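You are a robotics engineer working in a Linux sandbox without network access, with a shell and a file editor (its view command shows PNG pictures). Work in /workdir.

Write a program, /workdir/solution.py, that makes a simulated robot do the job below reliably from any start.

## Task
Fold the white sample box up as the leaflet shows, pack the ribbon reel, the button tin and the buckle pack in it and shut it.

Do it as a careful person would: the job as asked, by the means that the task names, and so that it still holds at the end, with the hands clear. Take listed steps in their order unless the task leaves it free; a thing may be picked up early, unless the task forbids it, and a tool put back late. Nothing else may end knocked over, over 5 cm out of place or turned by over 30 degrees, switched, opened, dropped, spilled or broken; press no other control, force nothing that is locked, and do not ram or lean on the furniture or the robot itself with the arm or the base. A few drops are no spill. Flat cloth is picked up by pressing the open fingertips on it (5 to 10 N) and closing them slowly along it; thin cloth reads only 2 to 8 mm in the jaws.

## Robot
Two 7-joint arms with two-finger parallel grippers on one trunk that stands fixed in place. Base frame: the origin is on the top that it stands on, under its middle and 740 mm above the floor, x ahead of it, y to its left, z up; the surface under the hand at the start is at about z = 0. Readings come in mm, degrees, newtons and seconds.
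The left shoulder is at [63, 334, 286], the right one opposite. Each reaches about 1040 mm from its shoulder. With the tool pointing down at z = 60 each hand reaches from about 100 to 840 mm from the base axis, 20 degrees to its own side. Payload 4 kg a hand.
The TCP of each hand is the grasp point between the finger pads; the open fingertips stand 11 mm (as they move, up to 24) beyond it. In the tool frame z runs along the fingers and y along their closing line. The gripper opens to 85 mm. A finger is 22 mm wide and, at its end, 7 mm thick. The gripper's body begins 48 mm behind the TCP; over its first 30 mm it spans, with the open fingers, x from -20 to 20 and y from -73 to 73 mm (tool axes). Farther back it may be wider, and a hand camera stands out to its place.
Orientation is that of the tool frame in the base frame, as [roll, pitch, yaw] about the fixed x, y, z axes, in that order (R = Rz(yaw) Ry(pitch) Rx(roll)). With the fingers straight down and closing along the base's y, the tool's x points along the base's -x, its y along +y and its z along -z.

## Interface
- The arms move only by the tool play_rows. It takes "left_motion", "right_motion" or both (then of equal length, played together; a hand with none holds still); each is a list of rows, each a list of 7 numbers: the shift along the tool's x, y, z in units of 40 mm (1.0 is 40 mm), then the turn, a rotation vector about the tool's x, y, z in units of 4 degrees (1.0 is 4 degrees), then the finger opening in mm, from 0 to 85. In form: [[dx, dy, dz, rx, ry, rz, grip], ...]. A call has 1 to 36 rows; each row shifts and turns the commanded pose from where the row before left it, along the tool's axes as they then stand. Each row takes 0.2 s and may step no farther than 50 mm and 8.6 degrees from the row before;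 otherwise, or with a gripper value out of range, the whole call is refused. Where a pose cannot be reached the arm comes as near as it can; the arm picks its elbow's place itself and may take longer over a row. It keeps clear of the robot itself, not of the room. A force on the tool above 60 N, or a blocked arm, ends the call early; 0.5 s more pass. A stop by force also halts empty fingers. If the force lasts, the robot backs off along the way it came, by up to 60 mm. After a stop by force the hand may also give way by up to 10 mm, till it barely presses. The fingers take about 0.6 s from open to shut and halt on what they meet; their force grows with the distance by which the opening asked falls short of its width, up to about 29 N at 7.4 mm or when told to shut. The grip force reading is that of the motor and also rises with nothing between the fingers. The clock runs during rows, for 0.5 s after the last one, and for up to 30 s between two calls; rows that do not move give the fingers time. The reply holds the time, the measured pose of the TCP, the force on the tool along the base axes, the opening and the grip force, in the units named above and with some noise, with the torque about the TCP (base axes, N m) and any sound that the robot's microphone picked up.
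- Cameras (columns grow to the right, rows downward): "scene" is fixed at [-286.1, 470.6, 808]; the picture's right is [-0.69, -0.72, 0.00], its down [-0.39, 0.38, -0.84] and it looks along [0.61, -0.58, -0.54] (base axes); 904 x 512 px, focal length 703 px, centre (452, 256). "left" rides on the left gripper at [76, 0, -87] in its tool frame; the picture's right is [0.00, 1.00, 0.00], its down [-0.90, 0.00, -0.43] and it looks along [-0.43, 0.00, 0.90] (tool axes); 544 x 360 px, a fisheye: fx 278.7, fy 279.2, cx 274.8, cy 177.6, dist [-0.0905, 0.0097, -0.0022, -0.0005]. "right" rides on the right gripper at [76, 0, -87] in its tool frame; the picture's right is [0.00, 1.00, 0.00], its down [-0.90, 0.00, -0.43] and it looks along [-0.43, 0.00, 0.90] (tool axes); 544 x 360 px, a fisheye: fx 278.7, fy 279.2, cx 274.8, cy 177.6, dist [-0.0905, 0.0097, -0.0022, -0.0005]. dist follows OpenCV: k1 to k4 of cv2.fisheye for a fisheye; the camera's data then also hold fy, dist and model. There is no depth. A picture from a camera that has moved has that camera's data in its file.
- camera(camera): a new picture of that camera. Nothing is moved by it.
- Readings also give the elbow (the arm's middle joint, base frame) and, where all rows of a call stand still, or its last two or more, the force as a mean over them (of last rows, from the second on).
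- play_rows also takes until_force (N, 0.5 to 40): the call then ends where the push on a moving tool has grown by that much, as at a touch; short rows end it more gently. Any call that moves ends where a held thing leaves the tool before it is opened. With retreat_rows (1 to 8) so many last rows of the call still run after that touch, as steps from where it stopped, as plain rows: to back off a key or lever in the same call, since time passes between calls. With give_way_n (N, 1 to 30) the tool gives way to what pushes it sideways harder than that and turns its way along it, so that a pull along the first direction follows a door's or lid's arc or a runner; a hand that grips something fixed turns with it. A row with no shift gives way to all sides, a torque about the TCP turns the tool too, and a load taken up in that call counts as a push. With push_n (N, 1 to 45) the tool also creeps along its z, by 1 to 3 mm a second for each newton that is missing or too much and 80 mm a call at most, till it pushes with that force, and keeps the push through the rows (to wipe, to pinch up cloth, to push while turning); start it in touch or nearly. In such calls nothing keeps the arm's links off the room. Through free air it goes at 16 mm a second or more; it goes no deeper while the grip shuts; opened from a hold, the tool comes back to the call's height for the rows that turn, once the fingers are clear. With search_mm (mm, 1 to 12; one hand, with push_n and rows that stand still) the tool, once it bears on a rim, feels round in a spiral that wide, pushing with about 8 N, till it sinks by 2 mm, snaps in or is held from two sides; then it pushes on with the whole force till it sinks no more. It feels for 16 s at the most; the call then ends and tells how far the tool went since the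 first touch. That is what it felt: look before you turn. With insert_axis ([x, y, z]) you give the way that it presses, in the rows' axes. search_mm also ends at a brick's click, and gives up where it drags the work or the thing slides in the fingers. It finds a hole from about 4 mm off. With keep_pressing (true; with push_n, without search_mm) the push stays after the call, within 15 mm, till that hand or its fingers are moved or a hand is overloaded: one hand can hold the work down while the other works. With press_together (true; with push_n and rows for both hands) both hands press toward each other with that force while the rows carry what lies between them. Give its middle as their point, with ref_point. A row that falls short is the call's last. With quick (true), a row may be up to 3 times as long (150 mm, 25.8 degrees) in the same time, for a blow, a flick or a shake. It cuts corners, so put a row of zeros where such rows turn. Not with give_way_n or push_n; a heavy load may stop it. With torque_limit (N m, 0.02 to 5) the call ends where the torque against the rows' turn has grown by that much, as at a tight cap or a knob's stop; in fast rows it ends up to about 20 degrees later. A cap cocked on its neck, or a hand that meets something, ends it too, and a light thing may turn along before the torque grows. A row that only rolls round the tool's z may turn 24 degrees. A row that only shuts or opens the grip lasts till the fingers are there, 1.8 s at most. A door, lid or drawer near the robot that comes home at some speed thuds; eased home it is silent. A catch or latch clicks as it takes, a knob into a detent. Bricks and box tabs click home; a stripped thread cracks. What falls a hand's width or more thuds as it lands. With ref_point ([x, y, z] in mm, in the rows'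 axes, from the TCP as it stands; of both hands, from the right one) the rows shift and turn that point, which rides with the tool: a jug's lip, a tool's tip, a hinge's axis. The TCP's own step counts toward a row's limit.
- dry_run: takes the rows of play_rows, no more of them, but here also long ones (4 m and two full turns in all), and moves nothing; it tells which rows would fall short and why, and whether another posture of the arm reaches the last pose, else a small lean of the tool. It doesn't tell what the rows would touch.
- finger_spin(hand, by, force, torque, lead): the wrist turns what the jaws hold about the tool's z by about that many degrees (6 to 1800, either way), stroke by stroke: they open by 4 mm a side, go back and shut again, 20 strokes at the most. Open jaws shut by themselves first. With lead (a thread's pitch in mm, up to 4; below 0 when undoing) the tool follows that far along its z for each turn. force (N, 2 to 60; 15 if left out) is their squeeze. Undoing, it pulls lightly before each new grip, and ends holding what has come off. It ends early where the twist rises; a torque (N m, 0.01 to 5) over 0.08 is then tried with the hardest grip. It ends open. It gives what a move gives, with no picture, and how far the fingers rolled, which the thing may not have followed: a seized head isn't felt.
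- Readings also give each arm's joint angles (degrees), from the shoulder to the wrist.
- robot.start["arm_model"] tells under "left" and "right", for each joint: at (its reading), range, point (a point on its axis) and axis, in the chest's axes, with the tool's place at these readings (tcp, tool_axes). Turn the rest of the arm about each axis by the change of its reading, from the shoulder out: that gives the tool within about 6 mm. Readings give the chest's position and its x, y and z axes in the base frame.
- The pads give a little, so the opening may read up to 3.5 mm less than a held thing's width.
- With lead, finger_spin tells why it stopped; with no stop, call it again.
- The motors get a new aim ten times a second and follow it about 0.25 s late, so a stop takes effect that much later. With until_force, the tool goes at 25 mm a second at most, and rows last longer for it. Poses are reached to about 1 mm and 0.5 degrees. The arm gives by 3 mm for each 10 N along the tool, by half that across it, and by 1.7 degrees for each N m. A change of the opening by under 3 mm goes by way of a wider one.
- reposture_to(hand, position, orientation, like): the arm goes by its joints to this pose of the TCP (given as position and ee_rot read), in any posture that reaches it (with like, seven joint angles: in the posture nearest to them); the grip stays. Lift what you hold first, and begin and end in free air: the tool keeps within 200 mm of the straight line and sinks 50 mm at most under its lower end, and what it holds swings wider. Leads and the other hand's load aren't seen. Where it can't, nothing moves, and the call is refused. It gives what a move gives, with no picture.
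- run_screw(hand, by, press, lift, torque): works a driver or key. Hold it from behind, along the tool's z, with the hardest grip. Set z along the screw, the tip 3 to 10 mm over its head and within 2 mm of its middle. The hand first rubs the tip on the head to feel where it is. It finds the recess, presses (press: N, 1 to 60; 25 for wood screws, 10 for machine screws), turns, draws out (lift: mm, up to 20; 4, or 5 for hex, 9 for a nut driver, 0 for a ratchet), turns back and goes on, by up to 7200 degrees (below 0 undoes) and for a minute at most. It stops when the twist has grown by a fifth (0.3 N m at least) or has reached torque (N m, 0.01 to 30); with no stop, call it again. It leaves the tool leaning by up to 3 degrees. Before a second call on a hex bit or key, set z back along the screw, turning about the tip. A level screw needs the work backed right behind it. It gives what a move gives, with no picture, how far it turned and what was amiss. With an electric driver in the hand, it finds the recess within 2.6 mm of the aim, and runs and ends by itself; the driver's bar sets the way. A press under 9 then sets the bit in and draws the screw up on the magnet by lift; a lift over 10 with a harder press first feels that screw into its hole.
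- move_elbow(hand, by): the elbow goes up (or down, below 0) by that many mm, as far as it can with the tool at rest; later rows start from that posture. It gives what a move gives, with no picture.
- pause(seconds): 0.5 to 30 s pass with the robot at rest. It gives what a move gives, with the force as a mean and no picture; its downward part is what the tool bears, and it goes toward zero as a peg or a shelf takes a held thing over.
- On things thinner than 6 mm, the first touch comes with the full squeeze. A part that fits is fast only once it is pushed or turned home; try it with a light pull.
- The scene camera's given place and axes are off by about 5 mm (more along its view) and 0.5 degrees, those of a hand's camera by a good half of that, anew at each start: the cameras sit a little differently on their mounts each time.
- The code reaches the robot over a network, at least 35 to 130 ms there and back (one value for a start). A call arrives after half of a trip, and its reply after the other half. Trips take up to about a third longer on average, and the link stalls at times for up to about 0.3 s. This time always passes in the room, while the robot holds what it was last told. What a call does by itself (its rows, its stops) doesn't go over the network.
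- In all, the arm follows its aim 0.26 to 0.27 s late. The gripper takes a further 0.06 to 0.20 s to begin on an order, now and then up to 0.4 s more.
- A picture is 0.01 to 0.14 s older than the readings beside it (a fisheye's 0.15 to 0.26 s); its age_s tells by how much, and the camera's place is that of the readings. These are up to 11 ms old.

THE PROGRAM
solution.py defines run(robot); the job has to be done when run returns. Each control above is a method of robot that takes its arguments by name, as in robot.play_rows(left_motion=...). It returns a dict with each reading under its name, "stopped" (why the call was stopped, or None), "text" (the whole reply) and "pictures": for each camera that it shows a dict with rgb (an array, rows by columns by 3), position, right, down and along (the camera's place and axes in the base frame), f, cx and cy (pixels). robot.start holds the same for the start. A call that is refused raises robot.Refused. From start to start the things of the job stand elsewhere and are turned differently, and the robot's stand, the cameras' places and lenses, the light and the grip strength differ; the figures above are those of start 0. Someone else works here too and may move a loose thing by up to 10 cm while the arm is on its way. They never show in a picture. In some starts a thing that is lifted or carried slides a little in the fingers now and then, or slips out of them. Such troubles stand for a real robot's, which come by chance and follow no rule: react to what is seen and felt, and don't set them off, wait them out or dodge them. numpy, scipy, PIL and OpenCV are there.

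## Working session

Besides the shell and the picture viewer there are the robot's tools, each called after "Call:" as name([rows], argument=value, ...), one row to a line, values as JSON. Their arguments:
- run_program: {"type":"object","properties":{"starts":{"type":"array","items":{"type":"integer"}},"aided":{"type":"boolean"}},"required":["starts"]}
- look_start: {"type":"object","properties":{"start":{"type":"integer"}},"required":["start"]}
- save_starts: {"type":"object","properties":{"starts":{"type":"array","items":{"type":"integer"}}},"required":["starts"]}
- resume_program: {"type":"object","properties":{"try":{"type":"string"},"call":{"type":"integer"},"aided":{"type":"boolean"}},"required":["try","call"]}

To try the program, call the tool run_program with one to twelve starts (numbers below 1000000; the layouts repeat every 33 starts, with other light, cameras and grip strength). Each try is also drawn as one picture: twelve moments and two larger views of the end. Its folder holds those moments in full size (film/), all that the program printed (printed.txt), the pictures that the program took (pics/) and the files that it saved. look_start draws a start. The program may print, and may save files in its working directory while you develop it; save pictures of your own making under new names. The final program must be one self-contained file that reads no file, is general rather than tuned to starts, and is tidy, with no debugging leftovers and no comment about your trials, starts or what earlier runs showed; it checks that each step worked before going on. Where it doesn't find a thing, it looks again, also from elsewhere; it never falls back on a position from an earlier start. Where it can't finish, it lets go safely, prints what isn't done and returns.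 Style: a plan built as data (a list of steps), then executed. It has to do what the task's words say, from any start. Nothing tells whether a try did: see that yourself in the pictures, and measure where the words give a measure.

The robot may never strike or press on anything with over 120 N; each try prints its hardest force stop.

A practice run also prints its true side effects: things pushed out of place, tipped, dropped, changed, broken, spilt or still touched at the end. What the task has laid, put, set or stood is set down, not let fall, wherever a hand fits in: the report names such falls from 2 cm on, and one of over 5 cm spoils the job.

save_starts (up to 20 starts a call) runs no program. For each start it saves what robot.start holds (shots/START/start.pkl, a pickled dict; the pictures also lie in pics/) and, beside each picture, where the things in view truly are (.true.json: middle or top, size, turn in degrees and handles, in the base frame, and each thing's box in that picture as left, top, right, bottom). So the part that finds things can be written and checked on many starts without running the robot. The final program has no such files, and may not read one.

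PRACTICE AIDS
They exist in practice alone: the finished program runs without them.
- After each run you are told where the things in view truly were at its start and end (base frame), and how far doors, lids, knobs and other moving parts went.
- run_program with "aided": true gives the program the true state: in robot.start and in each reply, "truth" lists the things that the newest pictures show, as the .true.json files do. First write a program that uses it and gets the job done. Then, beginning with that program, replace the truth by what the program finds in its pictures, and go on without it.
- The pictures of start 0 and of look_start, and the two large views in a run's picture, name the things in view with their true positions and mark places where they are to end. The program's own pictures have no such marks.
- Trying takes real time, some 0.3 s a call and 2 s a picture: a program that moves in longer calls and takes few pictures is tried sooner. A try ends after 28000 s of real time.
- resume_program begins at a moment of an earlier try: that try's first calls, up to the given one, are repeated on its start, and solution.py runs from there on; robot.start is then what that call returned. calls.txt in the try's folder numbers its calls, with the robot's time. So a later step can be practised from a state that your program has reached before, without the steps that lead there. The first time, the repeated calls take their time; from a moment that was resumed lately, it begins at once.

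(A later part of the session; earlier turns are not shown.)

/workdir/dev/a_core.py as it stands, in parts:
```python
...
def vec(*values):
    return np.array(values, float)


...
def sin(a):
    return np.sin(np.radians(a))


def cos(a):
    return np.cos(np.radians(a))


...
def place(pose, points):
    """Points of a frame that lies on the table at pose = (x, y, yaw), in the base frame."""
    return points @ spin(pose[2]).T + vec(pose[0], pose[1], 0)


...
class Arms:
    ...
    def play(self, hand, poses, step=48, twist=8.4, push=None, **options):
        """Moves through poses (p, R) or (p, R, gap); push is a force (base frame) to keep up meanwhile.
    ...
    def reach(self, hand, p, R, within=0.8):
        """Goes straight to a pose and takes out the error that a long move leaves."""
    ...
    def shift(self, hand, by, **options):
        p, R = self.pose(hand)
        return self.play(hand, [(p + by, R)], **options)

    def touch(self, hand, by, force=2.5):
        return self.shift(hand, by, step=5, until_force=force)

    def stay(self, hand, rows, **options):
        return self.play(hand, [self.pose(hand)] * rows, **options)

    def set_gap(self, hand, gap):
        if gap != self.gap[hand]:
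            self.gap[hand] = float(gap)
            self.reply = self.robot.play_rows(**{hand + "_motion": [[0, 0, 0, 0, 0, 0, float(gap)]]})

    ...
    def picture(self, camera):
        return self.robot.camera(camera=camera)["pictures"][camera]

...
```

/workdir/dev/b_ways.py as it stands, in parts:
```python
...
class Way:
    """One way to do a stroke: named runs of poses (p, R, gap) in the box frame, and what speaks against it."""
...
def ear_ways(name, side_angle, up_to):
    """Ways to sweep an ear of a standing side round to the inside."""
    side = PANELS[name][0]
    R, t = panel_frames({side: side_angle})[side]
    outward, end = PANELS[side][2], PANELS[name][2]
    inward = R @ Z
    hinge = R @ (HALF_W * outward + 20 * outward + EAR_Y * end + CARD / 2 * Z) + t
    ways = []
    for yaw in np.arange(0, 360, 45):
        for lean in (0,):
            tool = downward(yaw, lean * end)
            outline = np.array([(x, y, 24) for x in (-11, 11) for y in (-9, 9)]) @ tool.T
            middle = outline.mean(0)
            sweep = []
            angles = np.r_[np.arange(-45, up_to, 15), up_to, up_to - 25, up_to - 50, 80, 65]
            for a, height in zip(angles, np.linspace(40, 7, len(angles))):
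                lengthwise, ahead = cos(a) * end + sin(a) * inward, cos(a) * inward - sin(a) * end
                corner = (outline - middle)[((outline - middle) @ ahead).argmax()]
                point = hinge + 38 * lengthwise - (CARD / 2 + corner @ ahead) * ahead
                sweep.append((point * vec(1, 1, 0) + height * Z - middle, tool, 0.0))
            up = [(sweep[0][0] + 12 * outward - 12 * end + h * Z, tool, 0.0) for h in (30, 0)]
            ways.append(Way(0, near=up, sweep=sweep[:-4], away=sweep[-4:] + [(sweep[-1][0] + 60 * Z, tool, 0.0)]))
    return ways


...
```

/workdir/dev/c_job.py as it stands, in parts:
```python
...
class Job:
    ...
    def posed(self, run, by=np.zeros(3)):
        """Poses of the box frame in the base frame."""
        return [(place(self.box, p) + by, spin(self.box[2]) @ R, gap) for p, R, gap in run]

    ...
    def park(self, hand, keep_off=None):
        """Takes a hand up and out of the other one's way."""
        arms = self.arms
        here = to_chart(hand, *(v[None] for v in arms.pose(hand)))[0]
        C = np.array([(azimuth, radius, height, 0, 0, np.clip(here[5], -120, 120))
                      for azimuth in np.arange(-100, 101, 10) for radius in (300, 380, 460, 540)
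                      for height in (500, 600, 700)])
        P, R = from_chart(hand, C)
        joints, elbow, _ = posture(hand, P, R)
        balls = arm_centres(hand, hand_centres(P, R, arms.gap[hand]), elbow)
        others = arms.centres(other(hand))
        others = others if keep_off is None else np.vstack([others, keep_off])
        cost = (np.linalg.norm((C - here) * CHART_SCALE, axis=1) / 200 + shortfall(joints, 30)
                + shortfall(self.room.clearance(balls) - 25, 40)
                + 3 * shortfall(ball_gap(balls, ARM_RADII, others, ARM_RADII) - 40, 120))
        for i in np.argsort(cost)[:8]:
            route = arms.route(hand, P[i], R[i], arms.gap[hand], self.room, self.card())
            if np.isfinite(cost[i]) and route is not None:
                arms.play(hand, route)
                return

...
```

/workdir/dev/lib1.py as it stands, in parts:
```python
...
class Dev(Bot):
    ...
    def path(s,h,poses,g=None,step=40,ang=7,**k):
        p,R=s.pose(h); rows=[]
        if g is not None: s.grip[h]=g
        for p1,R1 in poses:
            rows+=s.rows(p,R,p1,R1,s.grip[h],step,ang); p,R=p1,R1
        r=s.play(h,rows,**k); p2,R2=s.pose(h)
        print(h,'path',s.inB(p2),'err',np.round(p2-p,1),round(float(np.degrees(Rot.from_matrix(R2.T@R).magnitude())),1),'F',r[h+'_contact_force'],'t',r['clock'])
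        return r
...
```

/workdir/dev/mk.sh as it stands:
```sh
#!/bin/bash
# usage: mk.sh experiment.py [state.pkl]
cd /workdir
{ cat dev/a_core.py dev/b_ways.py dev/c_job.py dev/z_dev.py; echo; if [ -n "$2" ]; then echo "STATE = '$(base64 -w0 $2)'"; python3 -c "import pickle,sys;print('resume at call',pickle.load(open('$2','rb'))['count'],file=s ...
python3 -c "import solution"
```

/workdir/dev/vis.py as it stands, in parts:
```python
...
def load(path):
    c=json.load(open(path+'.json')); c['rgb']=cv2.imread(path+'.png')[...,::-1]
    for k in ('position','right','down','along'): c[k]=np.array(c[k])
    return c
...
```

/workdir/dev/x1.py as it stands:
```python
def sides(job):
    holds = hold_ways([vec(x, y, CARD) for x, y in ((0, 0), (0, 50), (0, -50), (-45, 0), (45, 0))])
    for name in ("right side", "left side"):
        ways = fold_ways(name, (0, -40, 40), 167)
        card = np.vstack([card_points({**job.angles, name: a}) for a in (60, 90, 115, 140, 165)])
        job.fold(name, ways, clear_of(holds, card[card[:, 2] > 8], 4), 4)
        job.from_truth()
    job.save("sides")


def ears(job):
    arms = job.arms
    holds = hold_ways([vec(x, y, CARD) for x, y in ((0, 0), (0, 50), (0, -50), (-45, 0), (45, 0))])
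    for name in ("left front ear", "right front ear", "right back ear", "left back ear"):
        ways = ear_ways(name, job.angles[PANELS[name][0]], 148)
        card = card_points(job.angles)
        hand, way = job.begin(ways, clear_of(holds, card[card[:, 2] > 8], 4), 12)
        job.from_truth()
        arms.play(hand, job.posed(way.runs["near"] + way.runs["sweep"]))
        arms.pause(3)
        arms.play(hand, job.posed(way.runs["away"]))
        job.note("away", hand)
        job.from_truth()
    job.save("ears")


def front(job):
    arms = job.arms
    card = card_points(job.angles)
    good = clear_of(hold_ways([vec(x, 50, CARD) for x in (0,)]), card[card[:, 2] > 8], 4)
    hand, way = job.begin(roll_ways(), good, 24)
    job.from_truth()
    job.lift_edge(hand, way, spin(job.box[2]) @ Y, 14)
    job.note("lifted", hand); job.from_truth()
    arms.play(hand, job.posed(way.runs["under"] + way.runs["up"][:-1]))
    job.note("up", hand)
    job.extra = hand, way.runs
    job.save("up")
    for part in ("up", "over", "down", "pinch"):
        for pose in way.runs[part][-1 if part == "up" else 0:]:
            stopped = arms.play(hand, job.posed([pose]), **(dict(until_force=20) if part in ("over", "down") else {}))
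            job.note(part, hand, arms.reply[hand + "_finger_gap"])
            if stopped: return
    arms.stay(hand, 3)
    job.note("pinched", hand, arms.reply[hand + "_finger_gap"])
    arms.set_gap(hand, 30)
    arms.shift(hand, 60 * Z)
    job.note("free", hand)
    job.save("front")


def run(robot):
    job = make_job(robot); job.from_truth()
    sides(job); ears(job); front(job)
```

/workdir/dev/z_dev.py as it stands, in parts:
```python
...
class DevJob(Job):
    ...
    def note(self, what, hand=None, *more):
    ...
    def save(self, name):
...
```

Call:
resume_program(try="026_start28", call=33, aided=true)

```text
start 28: the program ran to its end; ended at 126 s after 50 calls; force stops 0; side effects: trim box is still touched; picture: runs/028_start28/film.png
truly, at the start (base frame, mm): white sample box middle [499.0, -244.0, 2.0], turned 6.0 degrees; ribbon reel middle [788.0, -525.0, 19.0], turned 122.0 degrees; white sample box inside top [499.0, -243.0, 3.0], turned 6.0 degrees; button tin middle [716.0, -570.0, 18.0], turned 122.0 degrees; buckle pack middle [633.0, -622.0, 18.0], turned 122.0 degrees; white sample box left lid wing middle [364.0, -35.0, 2.0], turned to 0.0 degrees (shut 90.0, open 0.0); white sample box lid middle [476.0, -26.0, 2.0], turned to -0.0 degrees (shut 90.0, open 0.0); white sample box left back ear middle [366.0, -146.0, 2.0], turned to 0.0 degrees (shut 90.0, open 0.0); white sample box lid flap middle [465.0, 76.0, 2.0], turned to 0.0 degrees (shut 90.0, open 0.0); white sample box back wall middle [487.0, -133.0, 2.0], turned to -0.0 degrees (shut 90.0, open 0.0); sample box leaflet middle [278.0, -593.0, 133.0], turned 136.0 degrees; white sample box right lid wing middle [587.0, -11.0, 2.0], turned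 to 0.0 degrees (shut 90.0, open 0.0); white sample box left front ear middle [389.0, -369.0, 2.0], turned to -0.0 degrees (shut 90.0, open 0.0); white sample box inner wall middle [517.0, -413.0, 2.0], turned to -0.0 degrees (shut 90.0, open 0.0); white sample box left side middle [377.0, -257.0, 2.0], turned to -0.0 degrees (shut 90.0, open 0.0); white sample box wall top middle [514.0, -385.0, 2.0], turned to -0.0 degrees (shut 90.0, open 0.0)
truly, at the end (base frame, mm): white sample box middle [520.0, -233.0, 2.0], turned 6.0 degrees; ribbon reel middle [788.0, -525.0, 19.0], turned 122.0 degrees; white sample box inside top [520.0, -232.0, 3.0], turned 6.0 degrees; button tin middle [716.0, -570.0, 18.0], turned 122.0 degrees; buckle pack middle [633.0, -622.0, 18.0], turned 122.0 degrees; white sample box front wall middle [531.0, -345.0, 2.0], turned to 0.0 degrees (shut 90.0, open 0.0); white sample box left back ear middle [443.0, -153.0, 28.0], turned to 80.8 degrees (shut 90.0, open 0.0); white sample box left front ear middle [460.0, -322.0, 28.0], turned to 90.9 degrees (shut 90.0, open 0.0); white sample box wall top middle [534.0, -374.0, 2.0], turned to 1.1 degrees (shut 90.0, open 0.0); white sample box right side middle [619.0, -224.0, 27.0], turned to 84.4 degrees (shut 90.0, open 0.0); white sample box left side middle [423.0, -243.0, 27.0], turned to 88.2 degrees (shut 90.0, open 0.0); white sample box back wall middle [509.0, -121.0, 2.0], turned to 0.1 degrees (shut 90.0, open 0.0); white sample box inner wall middle [536.0, -402.0, 2.0], turned to 0.1 degrees (shut 90.0, open 0.0); white sample box right front ear middle [636.0, -334.0, 26.0], turned to -13.0 degrees (shut 90.0, open 0.0); white sample box left lid wing middle [387.0, -22.0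, 2.0], turned to 0.0 degrees (shut 90.0, open 0.0); white sample box lid middle [499.0, -15.0, 2.0], turned to -0.1 degrees (shut 90.0, open 0.0)
truly, parts that move: white sample box left lid wing turns from 90 (shut) to 0 (open) degrees: 0 at the start, 0 to 0 on the way, 0 at the end; white sample box lid turns from 90 (shut) to 0 (open) degrees: -0 at the start, -0.3 to -0 on the way, -0.1 at the end; white sample box left back ear turns from 90 (shut) to 0 (open) degrees: 0 at the start, -72.4 to 148.5 on the way, 80.8 at the end; white sample box lid flap turns from 90 (shut) to 0 (open) degrees: 0 at the start, 0 to 0 on the way, 0 at the end; white sample box back wall turns from 90 (shut) to 0 (open) degrees: -0 at the start, -0 to 1.4 on the way, 0.1 at the end; white sample box right lid wing turns from 90 (shut) to 0 (open) degrees: 0 at the start, 0 to 0 on the way, -0 at the end; white sample box left front ear turns from 90 (shut) to 0 (open) degrees: -0 at the start, -72.5 to 165.9 on the way, 90.9 at the end; white sample box inner wall turns from 90 (shut) to 0 (open) degrees: -0 at the start, -0 to 0.2 on the way, 0.1 at the end
87.2   63. ] F[ 0.9 -1.   0.5] H[-4.7  0.5 22.4] | [520.0, -233.0, 2.0] 6.0 0 lbe=-38 lfe=91 ls=82 top=1 rbe=-13 rs=84 rfe=-13
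[68 t111] sweep left tcp[-137.    98.8   63.6] F[ 0.5  1.1 -0.4] H[-4.5  0.1 22.5] | [520.0, -233.0, 2.0] 6.0 0 lbe=-38 lfe=91 ls=82 top=1 rbe=-13? rs=84 rfe=-13
[69 t112] sweep left tcp[-132.1  109.4   62.1] F[0.  0.  0.5] H[-4.3 -0.1 23.1] | [520.0, -233.0, 2.0] 6.0 0 lbe=-29 lfe=91 ls=82 top=1 rbe=-13? rs=84 rfe=-13
[70 t113] sweep left tcp[-122.   116.    61.3] F[ 0.1 -0.3  0.7] H[-3.8 -0.4 23.6] | [520.0, -233.0, 2.0] 6.0 0 lbe=-14 lfe=91 ls=85 top=1 rbe=-13? rs=84 rfe=-13
[71 t113] sweep left tcp[-112.7  121.1   57.9] F[-0.2 -0.4  0.8] H[-4.8  0.1 23.2] | [520.0, -233.0, 2.0] 6.0 0 lbe=-4 lfe=91 ls=88 top=1 rbe=-13? rs=84 rfe=-13
[72 t114] sweep left tcp[-102.1  123.7   56.1] F[0.5 0.6 0. ] H[-4.1 -0.5 22.9] | [520.0, -233.0, 2.0] 6.0 0 lbe=10 lfe=91 ls=90 top=1 rbe=-13? rs=84 rfe=-13
[73 t115] sweep left tcp[-93.4 122.5  54.4] F[-0.3 -0.6 -0.2] H[-3.7 -0.7 23.6] | [520.0, -233.0, 2.0] 6.0 0 lbe=24 lfe=91 ls=90 top=1 rbe=-13? rs=84 rfe=-13
[74 t116] sweep left tcp[-83.6 121.6  52.2] F[-1.1  0.7 -0.3] H[-5.   0.4 23.5] | [520.0, -233.0, 2.0] 6.0 0 lbe=38 lfe=91 ls=92 top=1 rbe=-13? rs=84 rfe=-13
[75 t117] sweep left tcp[-73.3 114.8  51.5] F[-1.5  0.8  0.1] H[-4.8 -1.5 23. ] | [520.0, -233.0, 2.0] 5.0 0 lbe=59 lfe=91 ls=92 top=1 rbe=-13? rs=84 rfe=-13
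[76 t118] sweep left tcp[-66.8 106.5  47.5] F[-0.   1.7  1.6] H[-4.3  0.6 22.3] | [520.0, -233.0, 2.0] 5.0 0 lbe=75 lfe=91 ls=92 top=1 rbe=-13? rs=84 rfe=-13
[77 t119] sweep left tcp[-61.6  93.4  46.6] F[0.1 1.3 1.3] H[-4.3 -0.8 22.1] | [520.0, -233.0, 2.0] 6.0 0 lbe=99 lfe=91 ls=92 top=1 rbe=-13? rs=84 rfe=-13
[78 t120] sweep left tcp[-59.1  85.9  44.8] F[0.7 1.1 0. ] H[-4.  -0.2 23.3] | [520.0, -233.0, 2.0] 6.0 0 lbe=113 lfe=91 ls=92 top=1 rbe=-13? rs=84 rfe=-13
[79 t121] sweep left tcp[-59.2  76.1  43. ] F[0.4 0.4 0.6] H[-4.1 -0.1 22.7] | [520.0, -233.0, 2.0] 6.0 0 lbe=128 lfe=91 ls=92 top=1 rbe=-13? rs=84 rfe=-13
[80 t122] sweep left tcp[-62.   67.7  41.1] F[-0.2  0.7 -0.4] H[-3.9 -0.4 22.2] | [520.0, -233.0, 2.0] 6.0 0 lbe=137 lfe=91 ls=88 top=1 rbe=-13? rs=84 rfe=-13
[81 t122] sweep left tcp[-65.7  59.2  38.7] F[0.5 0.  1.1] H[-4.2 -0.6 22.5] | [520.0, -233.0, 2.0] 6.0 0 lbe=148 lfe=91 ls=87 top=1 rbe=-13? rs=84 rfe=-13
[83 t126] away left tcp[-70.9 113.7  92. ] F[ 0.3 -0.3  0.5] H[-4.4  1.1 22.9] | [520.0, -233.0, 2.0] 6.0 0 lbe=81 lfe=91 ls=88 top=1 rbe=-13? rs=84 rfe=-13
```

```bash
cd /workdir; d=$(ls -d runs/* | tail -1); cut -c1-200 $d/printed.txt
```

```text
[33 t62] start H[ 4.7 -0.3 26.6] | [504.0, -247.0, 2.0] 2.0 0 lbe=-39 lfe=-39 ls=91 rbe=-13 rs=85 rfe=-13
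[41 t78] near right tcp[-147.9  -85.1   93.8] F[-0.6  0.3 -0.5] H[-2.8  2.6 23.1] | [506.0, -250.0, 1.0] 2.0 0 lbe=-39 lfe=-39 ls=91 rbe=-13 rs=85 rfe=-13
[42 t79] sweep right tcp[-145.7  -87.9   64.2] F[ 0.8  0.3 -0.3] H[-3.2  3.3 23. ] | [506.0, -250.0, 1.0] 2.0 0 lbe=-39 lfe=-39 ls=91 rbe=-13 rs=85 rfe=-13
[43 t80] sweep right tcp[-134.6  -99.9   63.4] F[ 0.5  0.3 -0.1] H[-3.3  2.8 23.3] | [506.0, -250.0, 1.0] 2.0 0 lbe=-39 lfe=-39 ls=91 rbe=-13 rs=85 rfe=-13
[44 t80] sweep right tcp[-128.1 -108.    62.3] F[-0.5  0.9 -0.7] H[-2.9  2.4 23.5] | [506.0, -250.0, 1.0] 2.0 0 lbe=-39 lfe=-34 ls=91 rbe=-13 rs=85 rfe=-13
[45 t81] sweep right tcp[-120.5 -116.1   60.3] F[-0.5 -0.9  1.4] H[-2.6  3.6 24.8] | [506.0, -250.0, 1.0] 2.0 0 lbe=-39 lfe=-19 ls=91 rbe=-13 rs=85 rfe=-13
[46 t82] sweep right tcp[-107.3 -121.    58.8] F[-0.7 -0.4 -0.5] H[-2.8  3.3 22.7] | [506.0, -250.0, 1.0] 2.0 0 lbe=-39 ls=91 rbe=-13 rs=85 rfe=-13
[47 t83] sweep right tcp[-100.4 -124.6   55.6] F[ 0.3 -0.  -0.5] H[-2.7  3.1 23.4] | [506.0, -250.0, 1.0] 2.0 0 lbe=-39 lfe=12 ls=91 rbe=-13 rs=85 rfe=-13
[48 t84] sweep right tcp[ -89.8 -123.3   55.2] F[-0.9  0.3  0.9] H[-2.1  2.6 24. ] | [506.0, -250.0, 1.0] 2.0 0 lbe=-39 lfe=28 ls=91 rbe=-13 rs=85 rfe=-13
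[49 t85] sweep right tcp[ -82.9 -121.9   53. ] F[-5.1 -4.5  2.9] H[-2.2  2.4 24.1] | [506.0, -250.0, 2.0] 2.0 0 lbe=-39 lfe=36 ls=93 rbe=-13 rs=85 rfe=-13
[50 t85] sweep right tcp[ -72.6 -120.1   53. ] F[ -9.8 -11.9  10.9] H[ 0.1  5.8 23.4] | [511.0, -247.0, 3.0] 4.0 1 lbe=-39 back=1 lfe=37 ls=98 top=3 rbe=-13 rs=85 front=-4 rfe=-13
[51 t86] sweep right tcp[ -63.1 -112.3   50.5] F[-10.9 -23.1  13.9] H[ 3.4 10.9 24.8] | [517.0, -240.0, 3.0] 5.0 1 lbe=-39 back=1 lfe=40 ls=99 top=4 rbe=-13 rs=85 front=-5 rfe=-13
[52 t87] sweep right tcp[-53.2 -84.   43.3] F[-0.3 -7.5  3.8] H[ 4.4  9.9 22.9] | [521.0, -232.0, 1.0] 6.0 0 lbe=-38 lfe=94 ls=92 top=1 rbe=-13 rs=84 rfe=-13
[53 t88] sweep right tcp[-56.5 -82.6  43.6] F[ 0.8 -2.7  0.5] H[ 4.2  9.3 23.5] | [521.0, -232.0, 1.0] 6.0 0 lbe=-38 lfe=102 ls=89 top=1 rbe=-13 rs=84 rfe=-13
[54 t89] sweep right tcp[-55.7 -77.6  42.6] F[ 0.4 -1.6  2.1] H[ 3.8  8.7 23.9] | [520.0, -232.0, 1.0] 6.0 0 lbe=-38 lfe=121 ls=90 top=1 rbe=-13 rs=84 rfe=-13
[55 t90] sweep right tcp[-57.2 -67.3  40. ] F[ 1.4 -0.5 -0.1] H[ 4.1  8.4 24.3] | [520.0, -233.0, 1.0] 6.0 0 lbe=-38 lfe=141 ls=85 top=1 rbe=-13 rs=84 rfe=-13
[56 t91] sweep right tcp[-62.8 -59.   40. ] F[ 1.3 -1.4  1.2] H[ 3.4  8.1 23.4] | [520.0, -233.0, 1.0] 6.0 0 lbe=-38 lfe=166 ls=82 top=1 rbe=-13 rs=84 rfe=-13
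[58 t94] away right tcp[ -68.5 -111.9   90.9] F[-0.1  0.5 -0.1] H[ 3.6  7.2 22.6] | [520.0, -233.0, 1.0] 5.0 0 lbe=-38 lfe=91 ls=82 top=1 rbe=-13 rs=84 rfe=-13
[66 t109] near left tcp[-147.    89.5   94.4] F[ 0.7  0.  -0.5] H[-4.2  0.4 23.2] | [520.0, -233.0, 2.0] 6.0 0 lbe=-38 lfe=91 ls=82 top=1 rbe=-13 rs=84 rfe=-13
[67 t110] sweep left tcp[-147.9   87.2   63. ] F[ 0.9 -1.   0.5] H[-4.7  0.5 22.4] | [520.0, -233.0, 2.0] 6.0 0 lbe=-38 lfe=91 ls=82 top=1 rbe=-13 rs=84 rfe=-13
[68 t111] sweep left tcp[-137.    98.8   63.6] F[ 0.5  1.1 -0.4] H[-4.5  0.1 22.5] | [520.0, -233.0, 2.0] 6.0 0 lbe=-38 lfe=91 ls=82 top=1 rbe=-13? rs=84 rfe=-13
[69 t112] sweep left tcp[-132.1  109.4   62.1] F[0.  0.  0.5] H[-4.3 -0.1 23.1] | [520.0, -233.0, 2.0] 6.0 0 lbe=-29 lfe=91 ls=82 top=1 rbe=-13? rs=84 rfe=-13
[70 t113] sweep left tcp[-122.   116.    61.3] F[ 0.1 -0.3  0.7] H[-3.8 -0.4 23.6] | [520.0, -233.0, 2.0] 6.0 0 lbe=-14 lfe=91 ls=85 top=1 rbe=-13? rs=84 rfe=-13
[71 t113] sweep left tcp[-112.7  121.1   57.9] F[-0.2 -0.4  0.8] H[-4.8  0.1 23.2] | [520.0, -233.0, 2.0] 6.0 0 lbe=-4 lfe=91 ls=88 top=1 rbe=-13? rs=84 rfe=-13
[72 t114] sweep left tcp[-102.1  123.7   56.1] F[0.5 0.6 0. ] H[-4.1 -0.5 22.9] | [520.0, -233.0, 2.0] 6.0 0 lbe=10 lfe=91 ls=90 top=1 rbe=-13? rs=84 rfe=-13
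[73 t115] sweep left tcp[-93.4 122.5  54.4] F[-0.3 -0.6 -0.2] H[-3.7 -0.7 23.6] | [520.0, -233.0, 2.0] 6.0 0 lbe=24 lfe=91 ls=90 top=1 rbe=-13? rs=84 rfe=-13
[74 t116] sweep left tcp[-83.6 121.6  52.2] F[-1.1  0.7 -0.3] H[-5.   0.4 23.5] | [520.0, -233.0, 2.0] 6.0 0 lbe=38 lfe=91 ls=92 top=1 rbe=-13? rs=84 rfe=-13
[75 t117] sweep left tcp[-73.3 114.8  51.5] F[-1.5  0.8  0.1] H[-4.8 -1.5 23. ] | [520.0, -233.0, 2.0] 5.0 0 lbe=59 lfe=91 ls=92 top=1 rbe=-13? rs=84 rfe=-13
[76 t118] sweep left tcp[-66.8 106.5  47.5] F[-0.   1.7  1.6] H[-4.3  0.6 22.3] | [520.0, -233.0, 2.0] 5.0 0 lbe=75 lfe=91 ls=92 top=1 rbe=-13? rs=84 rfe=-13
[77 t119] sweep left tcp[-61.6  93.4  46.6] F[0.1 1.3 1.3] H[-4.3 -0.8 22.1] | [520.0, -233.0, 2.0] 6.0 0 lbe=99 lfe=91 ls=92 top=1 rbe=-13? rs=84 rfe=-13
[78 t120] sweep left tcp[-59.1  85.9  44.8] F[0.7 1.1 0. ] H[-4.  -0.2 23.3] | [520.0, -233.0, 2.0] 6.0 0 lbe=113 lfe=91 ls=92 top=1 rbe=-13? rs=84 rfe=-13
[79 t121] sweep left tcp[-59.2  76.1  43. ] F[0.4 0.4 0.6] H[-4.1 -0.1 22.7] | [520.0, -233.0, 2.0] 6.0 0 lbe=128 lfe=91 ls=92 top=1 rbe=-13? rs=84 rfe=-13
[80 t122] sweep left tcp[-62.   67.7  41.1] F[-0.2  0.7 -0.4] H[-3.9 -0.4 22.2] | [520.0, -233.0, 2.0] 6.0 0 lbe=137 lfe=91 ls=88 top=1 rbe=-13? rs=84 rfe=-13
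[81 t122] sweep left tcp[-65.7  59.2  38.7] F[0.5 0.  1.1] H[-4.2 -0.6 22.5] | [520.0, -233.0, 2.0] 6.0 0 lbe=148 lfe=91 ls=87 top=1 rbe=-13? rs=84 rfe=-13
[83 t126] away left tcp[-70.9 113.7  92. ] F[ 0.3 -0.3  0.5] H[-4.4  1.1 22.9] | [520.0, -233.0, 2.0] 6.0 0 lbe=81 lfe=91 ls=88 top=1 rbe=-13? rs=84 rfe=-13
```

```bash
cd /workdir; python3 - <<'EOF'
import re
p='dev/b_ways.py'; s=open(p).read()
s=s.replace("for a, height in zip(angles, np.linspace(40, 7, len(angles))):","for a, height in zip(angles, np.interp(np.arange(len(angles)), (0, 7, len(angles)), (20, 24, 7))):")
s=s.replace("for h in (30, 0)]\n            ways.append(Way(0, near=up","for h in (50, 0)]\n            ways.append(Way(0, near=up")
open(p,'w').write(s)
p='dev/c_job.py'; s=open(p).read()
s=s.replace("np.vstack([others, keep_off])","np.vstack([others.reshape(-1, 3), keep_off.reshape(-1, 3)])")
open(p,'w').write(s)
p='dev/x1.py'; s=open(p).read()
s=s.replace("(0, -40, 40), 167)","(0, -40, 40), 156)").replace("card[:, 2] > 8], 4), 12)","card[:, 2] > 8], 4), 20)")
s=s.replace('''    for part in ("up", "over", "down", "pinch"):
        for pose in way.runs[part][-1 if part == "up" else 0:]:
            stopped = arms.play(hand, job.posed([pose]), **(dict(until_force=20) if part in ("over", "down") else {}))
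            job.note(part, hand, arms.reply[hand + "_finger_gap"])
            if stopped: return
''','''    for part in ("up", "over", "down", "pinch"):
        stopped = arms.play(hand, job.posed(way.runs[part][-1 if part == "up" else 0:]), **(dict(until_force=20) if part in ("over", "down") else {}))
        job.note(part, hand, arms.reply[hand + "_finger_gap"])
        if stopped: return
''')
s=s.replace('''    job.save("front")
''','''    job.save("front")
    p, R = arms.pose(hand)
    arms.set_gap(hand, 0)
    arms.reach(hand, place(job.box, vec(0, -82, 24 + 62)), R)
    arms.touch(hand, -15 * Z, 3)
    job.note("top", hand)
    for f in (5, 10, 20, 30):
        arms.stay(hand, 8, push=-f * Z)
        job.note(f"press {f}", hand)
    arms.shift(hand, 30 * Z)
    job.note("free", hand)
    job.save("pressed")
    arms.picture("left"); arms.picture("right"); arms.picture("scene")
''')
open(p,'w').write(s)
EOF
dev/mk.sh x1.py; cat > dev/last.sh <<'EOF'
#!/bin/bash
d=$(ls -d /workdir/runs/* | tail -${2:-1}); for x in $d; do echo $x; cut -c1-${1:-220} $x/printed.txt; done
EOF
chmod +x dev/last.sh
```

```text
(no output)
```

Call:
run_program(starts=[28], aided=true)

```text
start 28: the program ran to its end; ended at 201 s after 97 calls; force stops 0; side effects: trim box is still touched; trim box inner is still touched; picture: runs/029_start28/film.png
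truly, at the start (base frame, mm): white sample box middle [499.0, -244.0, 2.0], turned 6.0 degrees; ribbon reel middle [788.0, -525.0, 19.0], turned 122.0 degrees; white sample box inside top [499.0, -243.0, 3.0], turned 6.0 degrees; button tin middle [716.0, -570.0, 18.0], turned 122.0 degrees; buckle pack middle [633.0, -622.0, 18.0], turned 122.0 degrees; white sample box left lid wing middle [364.0, -35.0, 2.0], turned to 0.0 degrees (shut 90.0, open 0.0); white sample box lid middle [476.0, -26.0, 2.0], turned to -0.0 degrees (shut 90.0, open 0.0); white sample box left back ear middle [366.0, -146.0, 2.0], turned to 0.0 degrees (shut 90.0, open 0.0); white sample box lid flap middle [465.0, 76.0, 2.0], turned to 0.0 degrees (shut 90.0, open 0.0); white sample box back wall middle [487.0, -133.0, 2.0], turned to -0.0 degrees (shut 90.0, open 0.0); sample box leaflet middle [278.0, -593.0, 133.0], turned 136.0 degrees; white sample box right lid wing middle [587.0, -11.0, 2.0], turned to 0.0 degrees (shut 90.0, open 0.0); white sample box left front ear middle [389.0, -369.0, 2.0], turned to -0.0 degrees (shut 90.0, open 0.0); white sample box inner wall middle [517.0, -413.0, 2.0], turned to -0.0 degrees (shut 90.0, open 0.0); white sample box left side middle [377.0, -257.0, 2.0], turned to -0.0 degrees (shut 90.0, open 0.0); white sample box wall top middle [514.0, -385.0, 2.0], turned to -0.0 degrees (shut 90.0, open 0.0)
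truly, at the end (base frame, mm): white sample box middle [499.0, -244.0, 1.0], turned 3.0 degrees; ribbon reel middle [788.0, -525.0, 19.0], turned 122.0 degrees; white sample box inside top [499.0, -242.0, 3.0], turned 3.0 degrees; button tin middle [716.0, -570.0, 18.0], turned 122.0 degrees; buckle pack middle [633.0, -622.0, 18.0], turned 122.0 degrees; white sample box inner wall middle [504.0, -340.0, 58.0], turned to 50.2 degrees (shut 90.0, open 0.0); white sample box back wall middle [494.0, -132.0, 2.0], turned to 0.3 degrees (shut 90.0, open 0.0); white sample box wall top middle [506.0, -363.0, 44.0], turned to 53.2 degrees (shut 90.0, open 0.0); white sample box right back ear middle [566.0, -154.0, 30.0], turned to 84.9 degrees (shut 90.0, open 0.0); white sample box front wall middle [505.0, -347.0, 21.0], turned to 49.3 degrees (shut 90.0, open 0.0); white sample box left back ear middle [426.0, -160.0, 28.0], turned to 82.1 degrees (shut 90.0, open 0.0); white sample box left front ear middle [436.0, -333.0, 28.0], turned to 85.5 degrees (shut 90.0, open 0.0); white sample box right front ear middle [574.0, -324.0, 30.0], turned to 89.3 degrees (shut 90.0, open 0.0); white sample box right side middle [599.0, -239.0, 27.0], turned to 82.9 degrees (shut 90.0, open 0.0); white sample box left side middle [402.0, -249.0, 27.0], turned to 88.0 degrees (shut 90.0, open 0.0); white sample box lid middle [488.0, -25.0, 2.0], turned to -0.3 degrees (shut 90.0, open 0.0)
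truly, parts that move: white sample box left lid wing turns from 90 (shut) to 0 (open) degrees: 0 at the start, 0 to 0 on the way, 0 at the end; white sample box lid turns from 90 (shut) to 0 (open) degrees: -0 at the start, -0.3 to -0 on the way, -0.3 at the end; white sample box left back ear turns from 90 (shut) to 0 (open) degrees: 0 at the start, -53.4 to 144.9 on the way, 82.1 at the end; white sample box lid flap turns from 90 (shut) to 0 (open) degrees: 0 at the start, 0 to 0 on the way, 0 at the end; white sample box back wall turns from 90 (shut) to 0 (open) degrees: -0 at the start, -0 to 0.3 on the way, 0.3 at the end; white sample box right lid wing turns from 90 (shut) to 0 (open) degrees: 0 at the start, 0 to 0 on the way, -0 at the end; white sample box left front ear turns from 90 (shut) to 0 (open) degrees: -0 at the start, -53.4 to 149.1 on the way, 85.5 at the end; white sample box inner wall turns from 90 (shut) to 0 (open) degrees: -0 at the start, -0 to 81.5 on the way, 50.2 at the end
5.9] F[ 0.7 -6.9  3.9] H[-3.4  4.7 23.6] | [499.0, -242.0, 1.0] 3.0 0 lbe=82 lfe=84 inner=15 ls=86 top=43 rbe=85 rs=80 rfe=89
[77 t174] up right tcp[  -1.2 -111.6  108. ] F[ 0.4 -1.6  1.2] H[-3.   5.  22.3] | [499.0, -242.0, 1.0] 3.0 0 lbe=82 lfe=86 inner=9 ls=86 top=36 rbe=85 rs=80 front=63 rfe=89
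=== saved up at call 77
[78 t176] up right tcp[   0.2 -123.7  101.4] F[-0.6 -1.5 -1.5] H[-2.5  4.6 23.5] 50.1 | [499.0, -242.0, 1.0] 3.0 0 lbe=82 lfe=88 inner=6 ls=85 top=30 rbe=85 rs=80 front=75 rfe=89
[79 t179] over right tcp[  0.7 -76.3  70.2] F[-1.1 -0.8  6.3] H[-2.8  4.7 23.5] 51.1 | [499.0, -242.0, 1.0] 3.0 0 lbe=82 lfe=100 inner=17 ls=85 top=65 rbe=85 rs=85 front=91 rfe=99
[80 t181] down right tcp[  0.1 -75.3  40.8] F[ 0.7 -0.1  5. ] H[-3.3  4.3 22.8] 26.7 | [499.0, -242.0, 1.0] 3.0 0 lbe=82 lfe=91 inner=55 ls=90 top=98 rbe=85 rs=90 front=90 rfe=92
[81 t182] pinch right tcp[ -0.3 -79.8  41.4] F[1.5 3.2 2.9] H[-3.5  4.4 23.1] 19.9 | [499.0, -243.0, 1.0] 3.0 0 lbe=82 lfe=90 inner=76 ls=90 top=87 rbe=85 rs=89 front=89 rfe=90
[82 t183] pinched right tcp[ -0.4 -80.4  41.5] F[0.9 3.4 4.9] H[-2.8  3.7 22.5] 19.0 | [499.0, -243.0, 1.0] 3.0 0 lbe=82 lfe=90 inner=81 ls=90 top=84 rbe=85 rs=89 front=89 rfe=90
[84 t186] free right tcp[ -2.  -81.9 101.5] F[1.  0.1 0.3] H[-2.8  4.2 24.5] | [499.0, -244.0, 1.0] 3.0 0 lbe=82 lfe=86 inner=47 ls=88 top=50 rbe=85 rs=83 front=50 rfe=89
=== saved front at call 84
[89 t191] top right tcp[  0.7 -82.4  84.6] F[1.1 0.8 1.7] H[-2.4  2.4 23.7] | [499.0, -244.0, 1.0] 3.0 0 lbe=82 lfe=85 inner=55 ls=88 top=59 rbe=85 rs=83 front=48 rfe=89
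[90 t193] press 5 right tcp[  0.2 -82.   83.8] F[ 1.  -0.8  4.7] H[-3.   3.3 24. ] | [499.0, -244.0, 1.0] 3.0 0 lbe=82 lfe=85 inner=56 ls=88 top=59 rbe=85 rs=83 front=49 rfe=90
[91 t195] press 10 right tcp[  0.2 -81.9  80.4] F[-3.   0.2  9.7] H[-2.8  3.3 24.8] | [499.0, -244.0, 1.0] 3.0 0 lbe=82 lfe=86 inner=59 ls=88 top=60 rbe=85 rs=87 front=49 rfe=92
[92 t197] press 20 right tcp[  0.1 -81.2  77.9] F[-2.6  1.5 19.7] H[-1.2  3.  23.7] | [499.0, -244.0, 1.0] 3.0 0 lbe=82 lfe=88 inner=62 ls=90 top=60 rbe=85 rs=90 front=49 rfe=94
[93 t200] press 30 right tcp[  0.2 -81.5  77.7] F[-6.5  1.8 29.9] H[-1.6  2.  23.4] | [499.0, -244.0, 1.0] 3.0 0 lbe=82 lfe=88 inner=63 ls=91 top=59 rbe=85 rs=90 front=49 rfe=94
[94 t200] free right tcp[ -0.1 -83.4  93.7] F[-1.4 -0.4  1. ] H[-2.   3.5 23.6] | [499.0, -244.0, 1.0] 3.0 0 lbe=82 lfe=86 inner=50 ls=88 top=53 rbe=85 rs=83 front=49 rfe=89
=== saved pressed at call 94
```

```bash
cd /workdir; dev/last.sh | head -32
```

```text
/workdir/runs/029_start28
[10 t14] table right tcp[128.9 -40.5  21.5] F[-0.   0.9  0.5] H[-2.9  6.2 24.1] | [500.0, -246.0, 2.0] 6.0 0 
[11 t15] edge right tcp[119.4 -41.4  21.7] F[ 1.3  0.2 -0.6] H[-2.5  5.5 25.5] | [500.0, -246.0, 2.0] 6.0 0 
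[12 t17] preload right tcp[115.8 -43.6  23.7] F[11.2 -2.4 -0.6] H[-3.9  3.9 25.8] | [499.0, -248.0, 2.0] 5.0 0 rs=4
[13 t19] lifted right tcp[ 92.6 -42.6  56. ] F[-1.   1.3 -0.5] H[-4.4  5.7 26. ] [-0.1 -0.   0. ] | [497.0, -248.0, 1.0] 5.0 0 rs=13
[15 t28] over right tcp[ 49.4 -39.6  51.5] F[2.8 0.4 9.3] H[-4.8  4.2 25.1] | [497.0, -248.0, 1.0] 5.0 0 rbe=-19 rs=143 rfe=-19
[16 t30] away right tcp[102.8 -40.8  88.8] F[ 0.7 -0.5 -0.4] H[-4.3  3.3 24.8] | [497.0, -249.0, 1.0] 5.0 0 rbe=-6 rs=82 rfe=-6
[19 t36] table right tcp[-128.5  -39.6   21.6] F[-0.2 -0.7  0. ] H[-4.5  3.3 25.6] | [497.0, -249.0, 1.0] 5.0 0 rbe=-6 rs=82 rfe=-6?
[20 t38] edge right tcp[-118.5  -40.1   21.5] F[0.9 0.3 0.4] H[-4.   3.5 26.2] | [498.0, -248.0, 1.0] 5.0 0 rbe=-6 rs=82 rfe=-6?
[21 t39] preload right tcp[-112.   -41.    20.7] F[-10.1  -3.1   0.8] H[ 0.2  3.6 25.3] | [502.0, -248.0, 2.0] 5.0 0 rbe=-6 rs=82 rfe=-6?
[22 t41] lifted right tcp[-93.2 -41.4  56.4] F[-8.4 -3.1  2.3] H[ 3.4  4.  27.2] [1.  0.1 0. ] | [506.0, -247.0, 1.0] 6.0 0 ls=42 rbe=-6 rs=82 rfe=-6?
[24 t50] over right tcp[-44.  -39.   46.5] F[-7.7  0.5  6.4] H[ 2.9  3.  26. ] | [506.0, -247.0, 1.0] 6.0 0 lbe=-53 lfe=-53 ls=153 rbe=-6 rs=82 rfe=-6
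[25 t52] away right tcp[-103.4  -40.    96.4] F[ 0.2 -0.1 -0.2] H[ 2.9  2.8 24.9] | [506.0, -247.0, 1.0] 6.0 0 lbe=-25 lfe=-25 ls=88 rbe=-6 rs=82 rfe=-6?
=== saved sides at call 25
[35 t78] away right tcp[ -70.2 -113.6   92.6] F[-0.2  0.   0.3] H[-2.5  3.5 20.1] | [501.0, -242.0, 2.0] 7.0 0 lbe=-25 lfe=85 ls=86 rbe=-6 rs=82 rfe=-6
[39 t92] away right tcp[  71.2 -114.4   93.5] F[-0.4  0.   0.2] H[-4.6  6.4 19.5] | [496.0, -240.0, 2.0] 3.0 0 lbe=-25 lfe=84 ls=86 rbe=-6 rs=76 rfe=89
[49 t120] away right tcp[ 76.  112.   93.9] F[-0.5 -0.3 -0.5] H[-1.7  3.6 20.7] | [497.0, -242.0, 2.0] 3.0 0 lbe=-25 lfe=84 ls=86 rbe=85 rs=80 rfe=89
[61 t146] away left tcp[-67.3 112.2  92.9] F[-0.2 -0.9  0. ] H[-3.1  0.7 20.8] | [497.0, -241.0, 2.0] 3.0 0 lbe=82 lfe=84 ls=86 rbe=85 rs=80 rfe=89
=== saved ears at call 61
[73 t166] table right tcp[   0.2 -171.2   21.2] F[-0.3  0.3 -0.6] H[-2.9  3.9 22. ] | [499.0, -243.0, 1.0] 3.0 0 lbe=82 lfe=84 ls=86 rbe=85 rs=80 rfe=89
[74 t168] edge right tcp[  -0.1 -163.9   21.9] F[ 0.3 -1.7 -1.1] H[-2.4  3.5 23.1] | [499.0, -243.0, 1.0] 3.0 0 lbe=82 lfe=84 ls=86 rbe=85 rs=80 rfe=89
[75 t169] preload right tcp[   0.7 -162.5   22.4] F[ -1.3 -13.5  -0.3] H[-2.4  5.5 23.9] | [499.0, -243.0, 1.0] 3.0 0 lbe=82 lfe=84 ls=86 rbe=85 rs=80 rfe=89
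[76 t172] lifted right tcp[   0.6 -138.9   65.9] F[ 0.7 -6.9  3.9] H[-3.4  4.7 23.6] | [499.0, -242.0, 1.0] 3.0 0 lbe=82 lfe=84 inner=15 ls=86 top=43 rbe=85 rs=80 rfe=89
[77 t174] up right tcp[  -1.2 -111.6  108. ] F[ 0.4 -1.6  1.2] H[-3.   5.  22.3] | [499.0, -242.0, 1.0] 3.0 0 lbe=82 lfe=86 inner=9 ls=86 top=36 rbe=85 rs=80 front=63 rfe=89
=== saved up at call 77
[78 t176] up right tcp[   0.2 -123.7  101.4] F[-0.6 -1.5 -1.5] H[-2.5  4.6 23.5] 50.1 | [499.0, -242.0, 1.0] 3.0 0 lbe=82 lfe=88 inner=6 ls=85 top=30 rbe=85 rs=80 front=75 rfe=89
[79 t179] over right tcp[  0.7 -76.3  70.2] F[-1.1 -0.8  6.3] H[-2.8  4.7 23.5] 51.1 | [499.0, -242.0, 1.0] 3.0 0 lbe=82 lfe=100 inner=17 ls=85 top=65 rbe=85 rs=85 front=91 rfe=99
[80 t181] down right tcp[  0.1 -75.3  40.8] F[ 0.7 -0.1  5. ] H[-3.3  4.3 22.8] 26.7 | [499.0, -242.0, 1.0] 3.0 0 lbe=82 lfe=91 inner=55 ls=90 top=98 rbe=85 rs=90 front=90 rfe=92
[81 t182] pinch right tcp[ -0.3 -79.8  41.4] F[1.5 3.2 2.9] H[-3.5  4.4 23.1] 19.9 | [499.0, -243.0, 1.0] 3.0 0 lbe=82 lfe=90 inner=76 ls=90 top=87 rbe=85 rs=89 front=89 rfe=90
[82 t183] pinched right tcp[ -0.4 -80.4  41.5] F[0.9 3.4 4.9] H[-2.8  3.7 22.5] 19.0 | [499.0, -243.0, 1.0] 3.0 0 lbe=82 lfe=90 inner=81 ls=90 top=84 rbe=85 rs=89 front=89 rfe=90
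[84 t186] free right tcp[ -2.  -81.9 101.5] F[1.  0.1 0.3] H[-2.8  4.2 24.5] | [499.0, -244.0, 1.0] 3.0 0 lbe=82 lfe=86 inner=47 ls=88 top=50 rbe=85 rs=83 front=50 rfe=89
=== saved front at call 84
```

```bash
cd /workdir; python3 - <<'EOF'
import json,glob,numpy as np
import sys; sys.path.insert(0,'dev')
seen={}
for f in sorted(glob.glob('shots/*/pics/*.true.json')):
    d=json.load(open(f))
    th=d if isinstance(d,list) else d.get('things',d)
    for t in th:
        if t['name'] not in seen: seen[t['name']]=t
for n,t in seen.items(): print(json.dumps(t)[:420])
EOF
ls runs/029_start28/pics
```

```text
{"name": "white sample box", "centre": [462.0, -267.0, 2.0], "size": [193.0, 173.0, 3.0], "yaw": 12.0, "tilt": 0, "foot_top_z": [0.0, 3.0], "box": [69, -10, 211, 141]}
{"name": "ribbon reel", "centre": [793.0, -621.0, 19.0], "size": [52.0, 52.0, 19.0], "yaw": 44.0, "tilt": 0, "foot_top_z": [9.0, 28.0], "box": [42, 217, 60, 241]}
{"name": "white sample box inside", "top": [461.0, -265.0, 3.0], "size": [166.0, 136.0], "yaw": 12.0}
{"name": "button tin", "centre": [735.0, -559.0, 18.0], "size": [50.0, 50.0, 18.0], "yaw": 44.0, "tilt": 0, "foot_top_z": [9.0, 27.0], "box": [48, 200, 65, 223]}
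{"name": "buckle pack", "centre": [667.0, -488.0, 18.0], "size": [42.0, 75.0, 18.0], "yaw": 44.0, "tilt": 0, "foot_top_z": [9.0, 27.0], "box": [54, 167, 78, 206]}
{"name": "sample box leaflet", "centre": [281.0, -534.0, 133.0], "size": [420.0, 193.0, 265.0], "yaw": 152.0, "tilt": 0, "foot_top_z": [0.0, 265.0], "box": [-5, -73, 121, 134]}
{"name": "white sample box right lid wing", "centre": [525.0, -26.0, 2.0], "handles": [[537.0, -11.0, 2.0]], "moves": "turns", "axis": [0.21, -0.98, 0.0], "pivot": [506.0, -33.0, 2.0], "now": 0.0, "shut_open": [90.0, 0.0], "box": [232, 77, 334, 118]}
{"name": "white sample box inner wall", "centre": [497.0, -433.0, 2.0], "handles": [[500.0, -449.0, 2.0]], "moves": "turns", "axis": [-0.98, -0.21, 0.0], "pivot": [492.0, -408.0, 2.0], "now": -0.0, "shut_open": [90.0, 0.0], "box": [41, 40, 108, 153]}
{"name": "white sample box right back ear", "centre": [558.0, -132.0, 2.0], "handles": [[549.0, -112.0, 2.0]], "moves": "turns", "axis": [0.98, 0.21, 0.0], "pivot": [564.0, -160.0, 2.0], "now": 0.0, "shut_open": [90.0, 0.0], "box": [194, 102, 238, 139]}
{"name": "white sample box left front ear", "centre": [366.0, -402.0, 2.0], "handles": [[380.0, -422.0, 2.0]], "moves": "turns", "axis": [-0.98, -0.21, 0.0], "pivot": [359.0, -374.0, 2.0], "now": -0.0, "shut_open": [90.0, 0.0], "box": [61, 12, 98, 55]}
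{"name": "white sample box wall top", "centre": [491.0, -405.0, 2.0], "moves": "turns", "axis": [-0.98, -0.21, 0.0], "pivot": [490.0, -401.0, 2.0], "now": -0.0, "shut_open": [90.0, 0.0], "box": [53, 38, 110, 148]}
{"name": "white sample box lid", "centre": [416.0, -52.0, 2.0], "moves": "turns", "axis": [0.98, 0.21, 0.0], "pivot": [433.0, -132.0, 2.0], "now": -0.0, "shut_open": [90.0, 0.0], "box": [187, -33, 338, 100]}
{"name": "white sample box front wall", "centre": [485.0, -377.0, 2.0], "moves": "turns", "axis": [-0.98, -0.21, 0.0], "pivot": [480.0, -352.0, 2.0], "now": -0.0, "shut_open": [90.0, 0.0], "box": [53, 26, 130, 149]}
{"name": "white sample box back wall", "centre": [438.0, -157.0, 2.0], "moves": "turns", "axis": [0.98, 0.21, 0.0], "pivot": [444.0, -182.0, 2.0], "now": -0.0, "shut_open": [90.0, 0.0], "box": [150, -19, 239, 112]}
{"name": "white sample box lid flap", "centre": [395.0, 48.0, 2.0], "handles": [[392.0, 61.0, 2.0]], "moves": "turns", "axis": [0.98, 0.21, 0.0], "pivot": [399.0, 27.0, 2.0], "now": 0.0, "shut_open": [90.0, 0.0], "box": [312, -31, 364, 76]}
{"name": "white sample box right side", "centre": [581.0, -241.0, 2.0], "moves": "turns", "axis": [0.21, -0.98, 0.0], "pivot": [556.0, -247.0, 2.0], "now": 0.0, "shut_open": [90.0, 0.0], "box": [111, 109, 205, 163]}
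{"name": "white sample box left side", "centre": [471.0, -403.0, 2.0], "moves": "turns", "axis": [-0.97, 0.24, 0.0], "pivot": [478.0, -378.0, 2.0], "now": 0.0, "shut_open": [90.0, 0.0], "box": [35, 35, 83, 140]}
{"name": "white sample box left back ear", "centre": [363.0, -376.0, 2.0], "handles": [[344.0, -361.0, 2.0]], "moves": "turns", "axis": [0.24, 0.97, 0.0], "pivot": [391.0, -383.0, 2.0], "now": 0.0, "shut_open": [90.0, 0.0], "box": [48, 9, 82, 57]}
{"name": "white sample box right front ear", "centre": [639.0, -193.0, 2.0], "handles": [[660.0, -203.0, 2.0]], "moves": "turns", "axis": [-0.24, -0.97, 0.0], "pivot": [611.0, -185.0, 2.0], "now": -0.0, "shut_open": [90.0, 0.0], "box": [143, 155, 169, 192]}
{"name": "teal t-shirt", "centre": [549.0, -871.0, 36.0], "corners": [[585.0, -768.0, 15.0], [440.0, -841.0, 11.0], [556.0, -991.0, 7.0], [640.0, -889.0, 7.0]], "top_z": 107.0}
{"name": "sample basket", "centre": [552.0, -862.0, 30.0], "size": [270.0, 250.0, 60.0], "yaw": 135.0, "tilt": 0, "foot_top_z": [0.0, 60.0], "box": [-7, 117, 8, 211]}
{"name": "white sample box left lid wing", "centre": [258.0, -339.0, 2.0], "handles": [[243.0, -351.0, 2.0]], "moves": "turns", "axis": [-0.97, 0.24, 0.0], "pivot": [266.0, -321.0, 2.0], "now": 0.0, "shut_open": [90.0, 0.0], "box": [44, -63, 121, 33]}
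{"name": "trimmings board", "centre": [290.0, 384.0, 5.0], "size": [100.0, 280.0, 9.0], "yaw": 23.0, "tilt": 0, "foot_top_z": [0.0, 9.0], "box": [80, -17, 253, 126]}
{"name": "checked neckerchief", "centre": [228.0, -255.0, 21.0], "corners": [[128.0, -235.0, 3.0], [257.0, -408.0, 1.0], [330.0, -322.0, 17.0], [225.0, -144.0, 9.0]], "top_z": 58.0}
000_left.json
000_left.png
000_right.json
000_right.png
000_scene.json
000_scene.png
119_left.json
119_left.png
120_right.json
120_right.png
121_scene.json
121_scene.png
```

```bash
cd /workdir; python3 - <<'EOF'
import json,glob,numpy as np,collections
acc=collections.defaultdict(list)
for d in sorted(glob.glob('shots/*')):
    T={}
    for f in glob.glob(d+'/pics/*.true.json'):
        j=json.load(open(f)); th=j if isinstance(j,list) else j.get('things',j)
        for t in th: T[t['name']]=t
    if 'white sample box' not in T: continue
    b=T['white sample box']; c=np.array(b['centre'])
    # refine yaw from far parts
    a=np.radians(b['yaw'])
    if 'white sample box lid flap' in T:
        v=np.array(T['white sample box lid flap']['centre'])-c; a=np.arctan2(v[1],v[0])-np.pi/2
    R=np.array([[np.cos(a),-np.sin(a),0],[np.sin(a),np.cos(a),0],[0,0,1]])
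    for n,t in T.items():
        if 'pivot' in t:
            acc[n].append(np.r_[((np.array(t['centre'])-c)@R)[:2],((np.array(t['pivot'])-c)@R)[:2],((np.array(t.get('handles',[t['centre']])[0])-c)@R)[:2]])
np.set_printoptions(precision=1,suppress=True)
for n,v in acc.items(): print(n,len(v),np.mean(v,0))
EOF
```

```text
white sample box right lid wing 18 [111.8 222.4  91.8 219.4 126.7 234.3]
white sample box inner wall 24 [  -0.1 -169.6   -0.  -144.5   -0.1 -186.8]
white sample box right back ear 23 [122.  111.7 122.6  83.  117.7 133.7]
white sample box left front ear 28 [-122.1 -112.6 -122.8  -83.4 -111.9 -135.3]
white sample box wall top 28 [  -0.  -141.3   -0.  -137.6   -0.  -141.3]
white sample box lid 16 [ -0.2 219.3  -0.2 137.6  -0.2 219.3]
white sample box front wall 28 [  -0.1 -112.3   -0.1  -86.6   -0.1 -112.3]
white sample box back wall 26 [ -0.2 112.3  -0.1  86.5  -0.2 112.3]
white sample box lid flap 9 [  0.  322.   -0.1 300.6  -0.1 335.5]
white sample box right side 28 [122.1  -0.1  96.4   0.  122.1  -0.1]
white sample box left side 25 [-122.3   -0.1  -96.5   -0.2 -122.3   -0.1]
white sample box left back ear 21 [-122.1  111.7 -122.9   83.  -112.   133.5]
white sample box right front ear 25 [ 122.1 -112.5  122.7  -83.3  117.8 -135.2]
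white sample box left lid wing 15 [-112.2  222.5  -92.3  219.2 -127.3  234.4]
```

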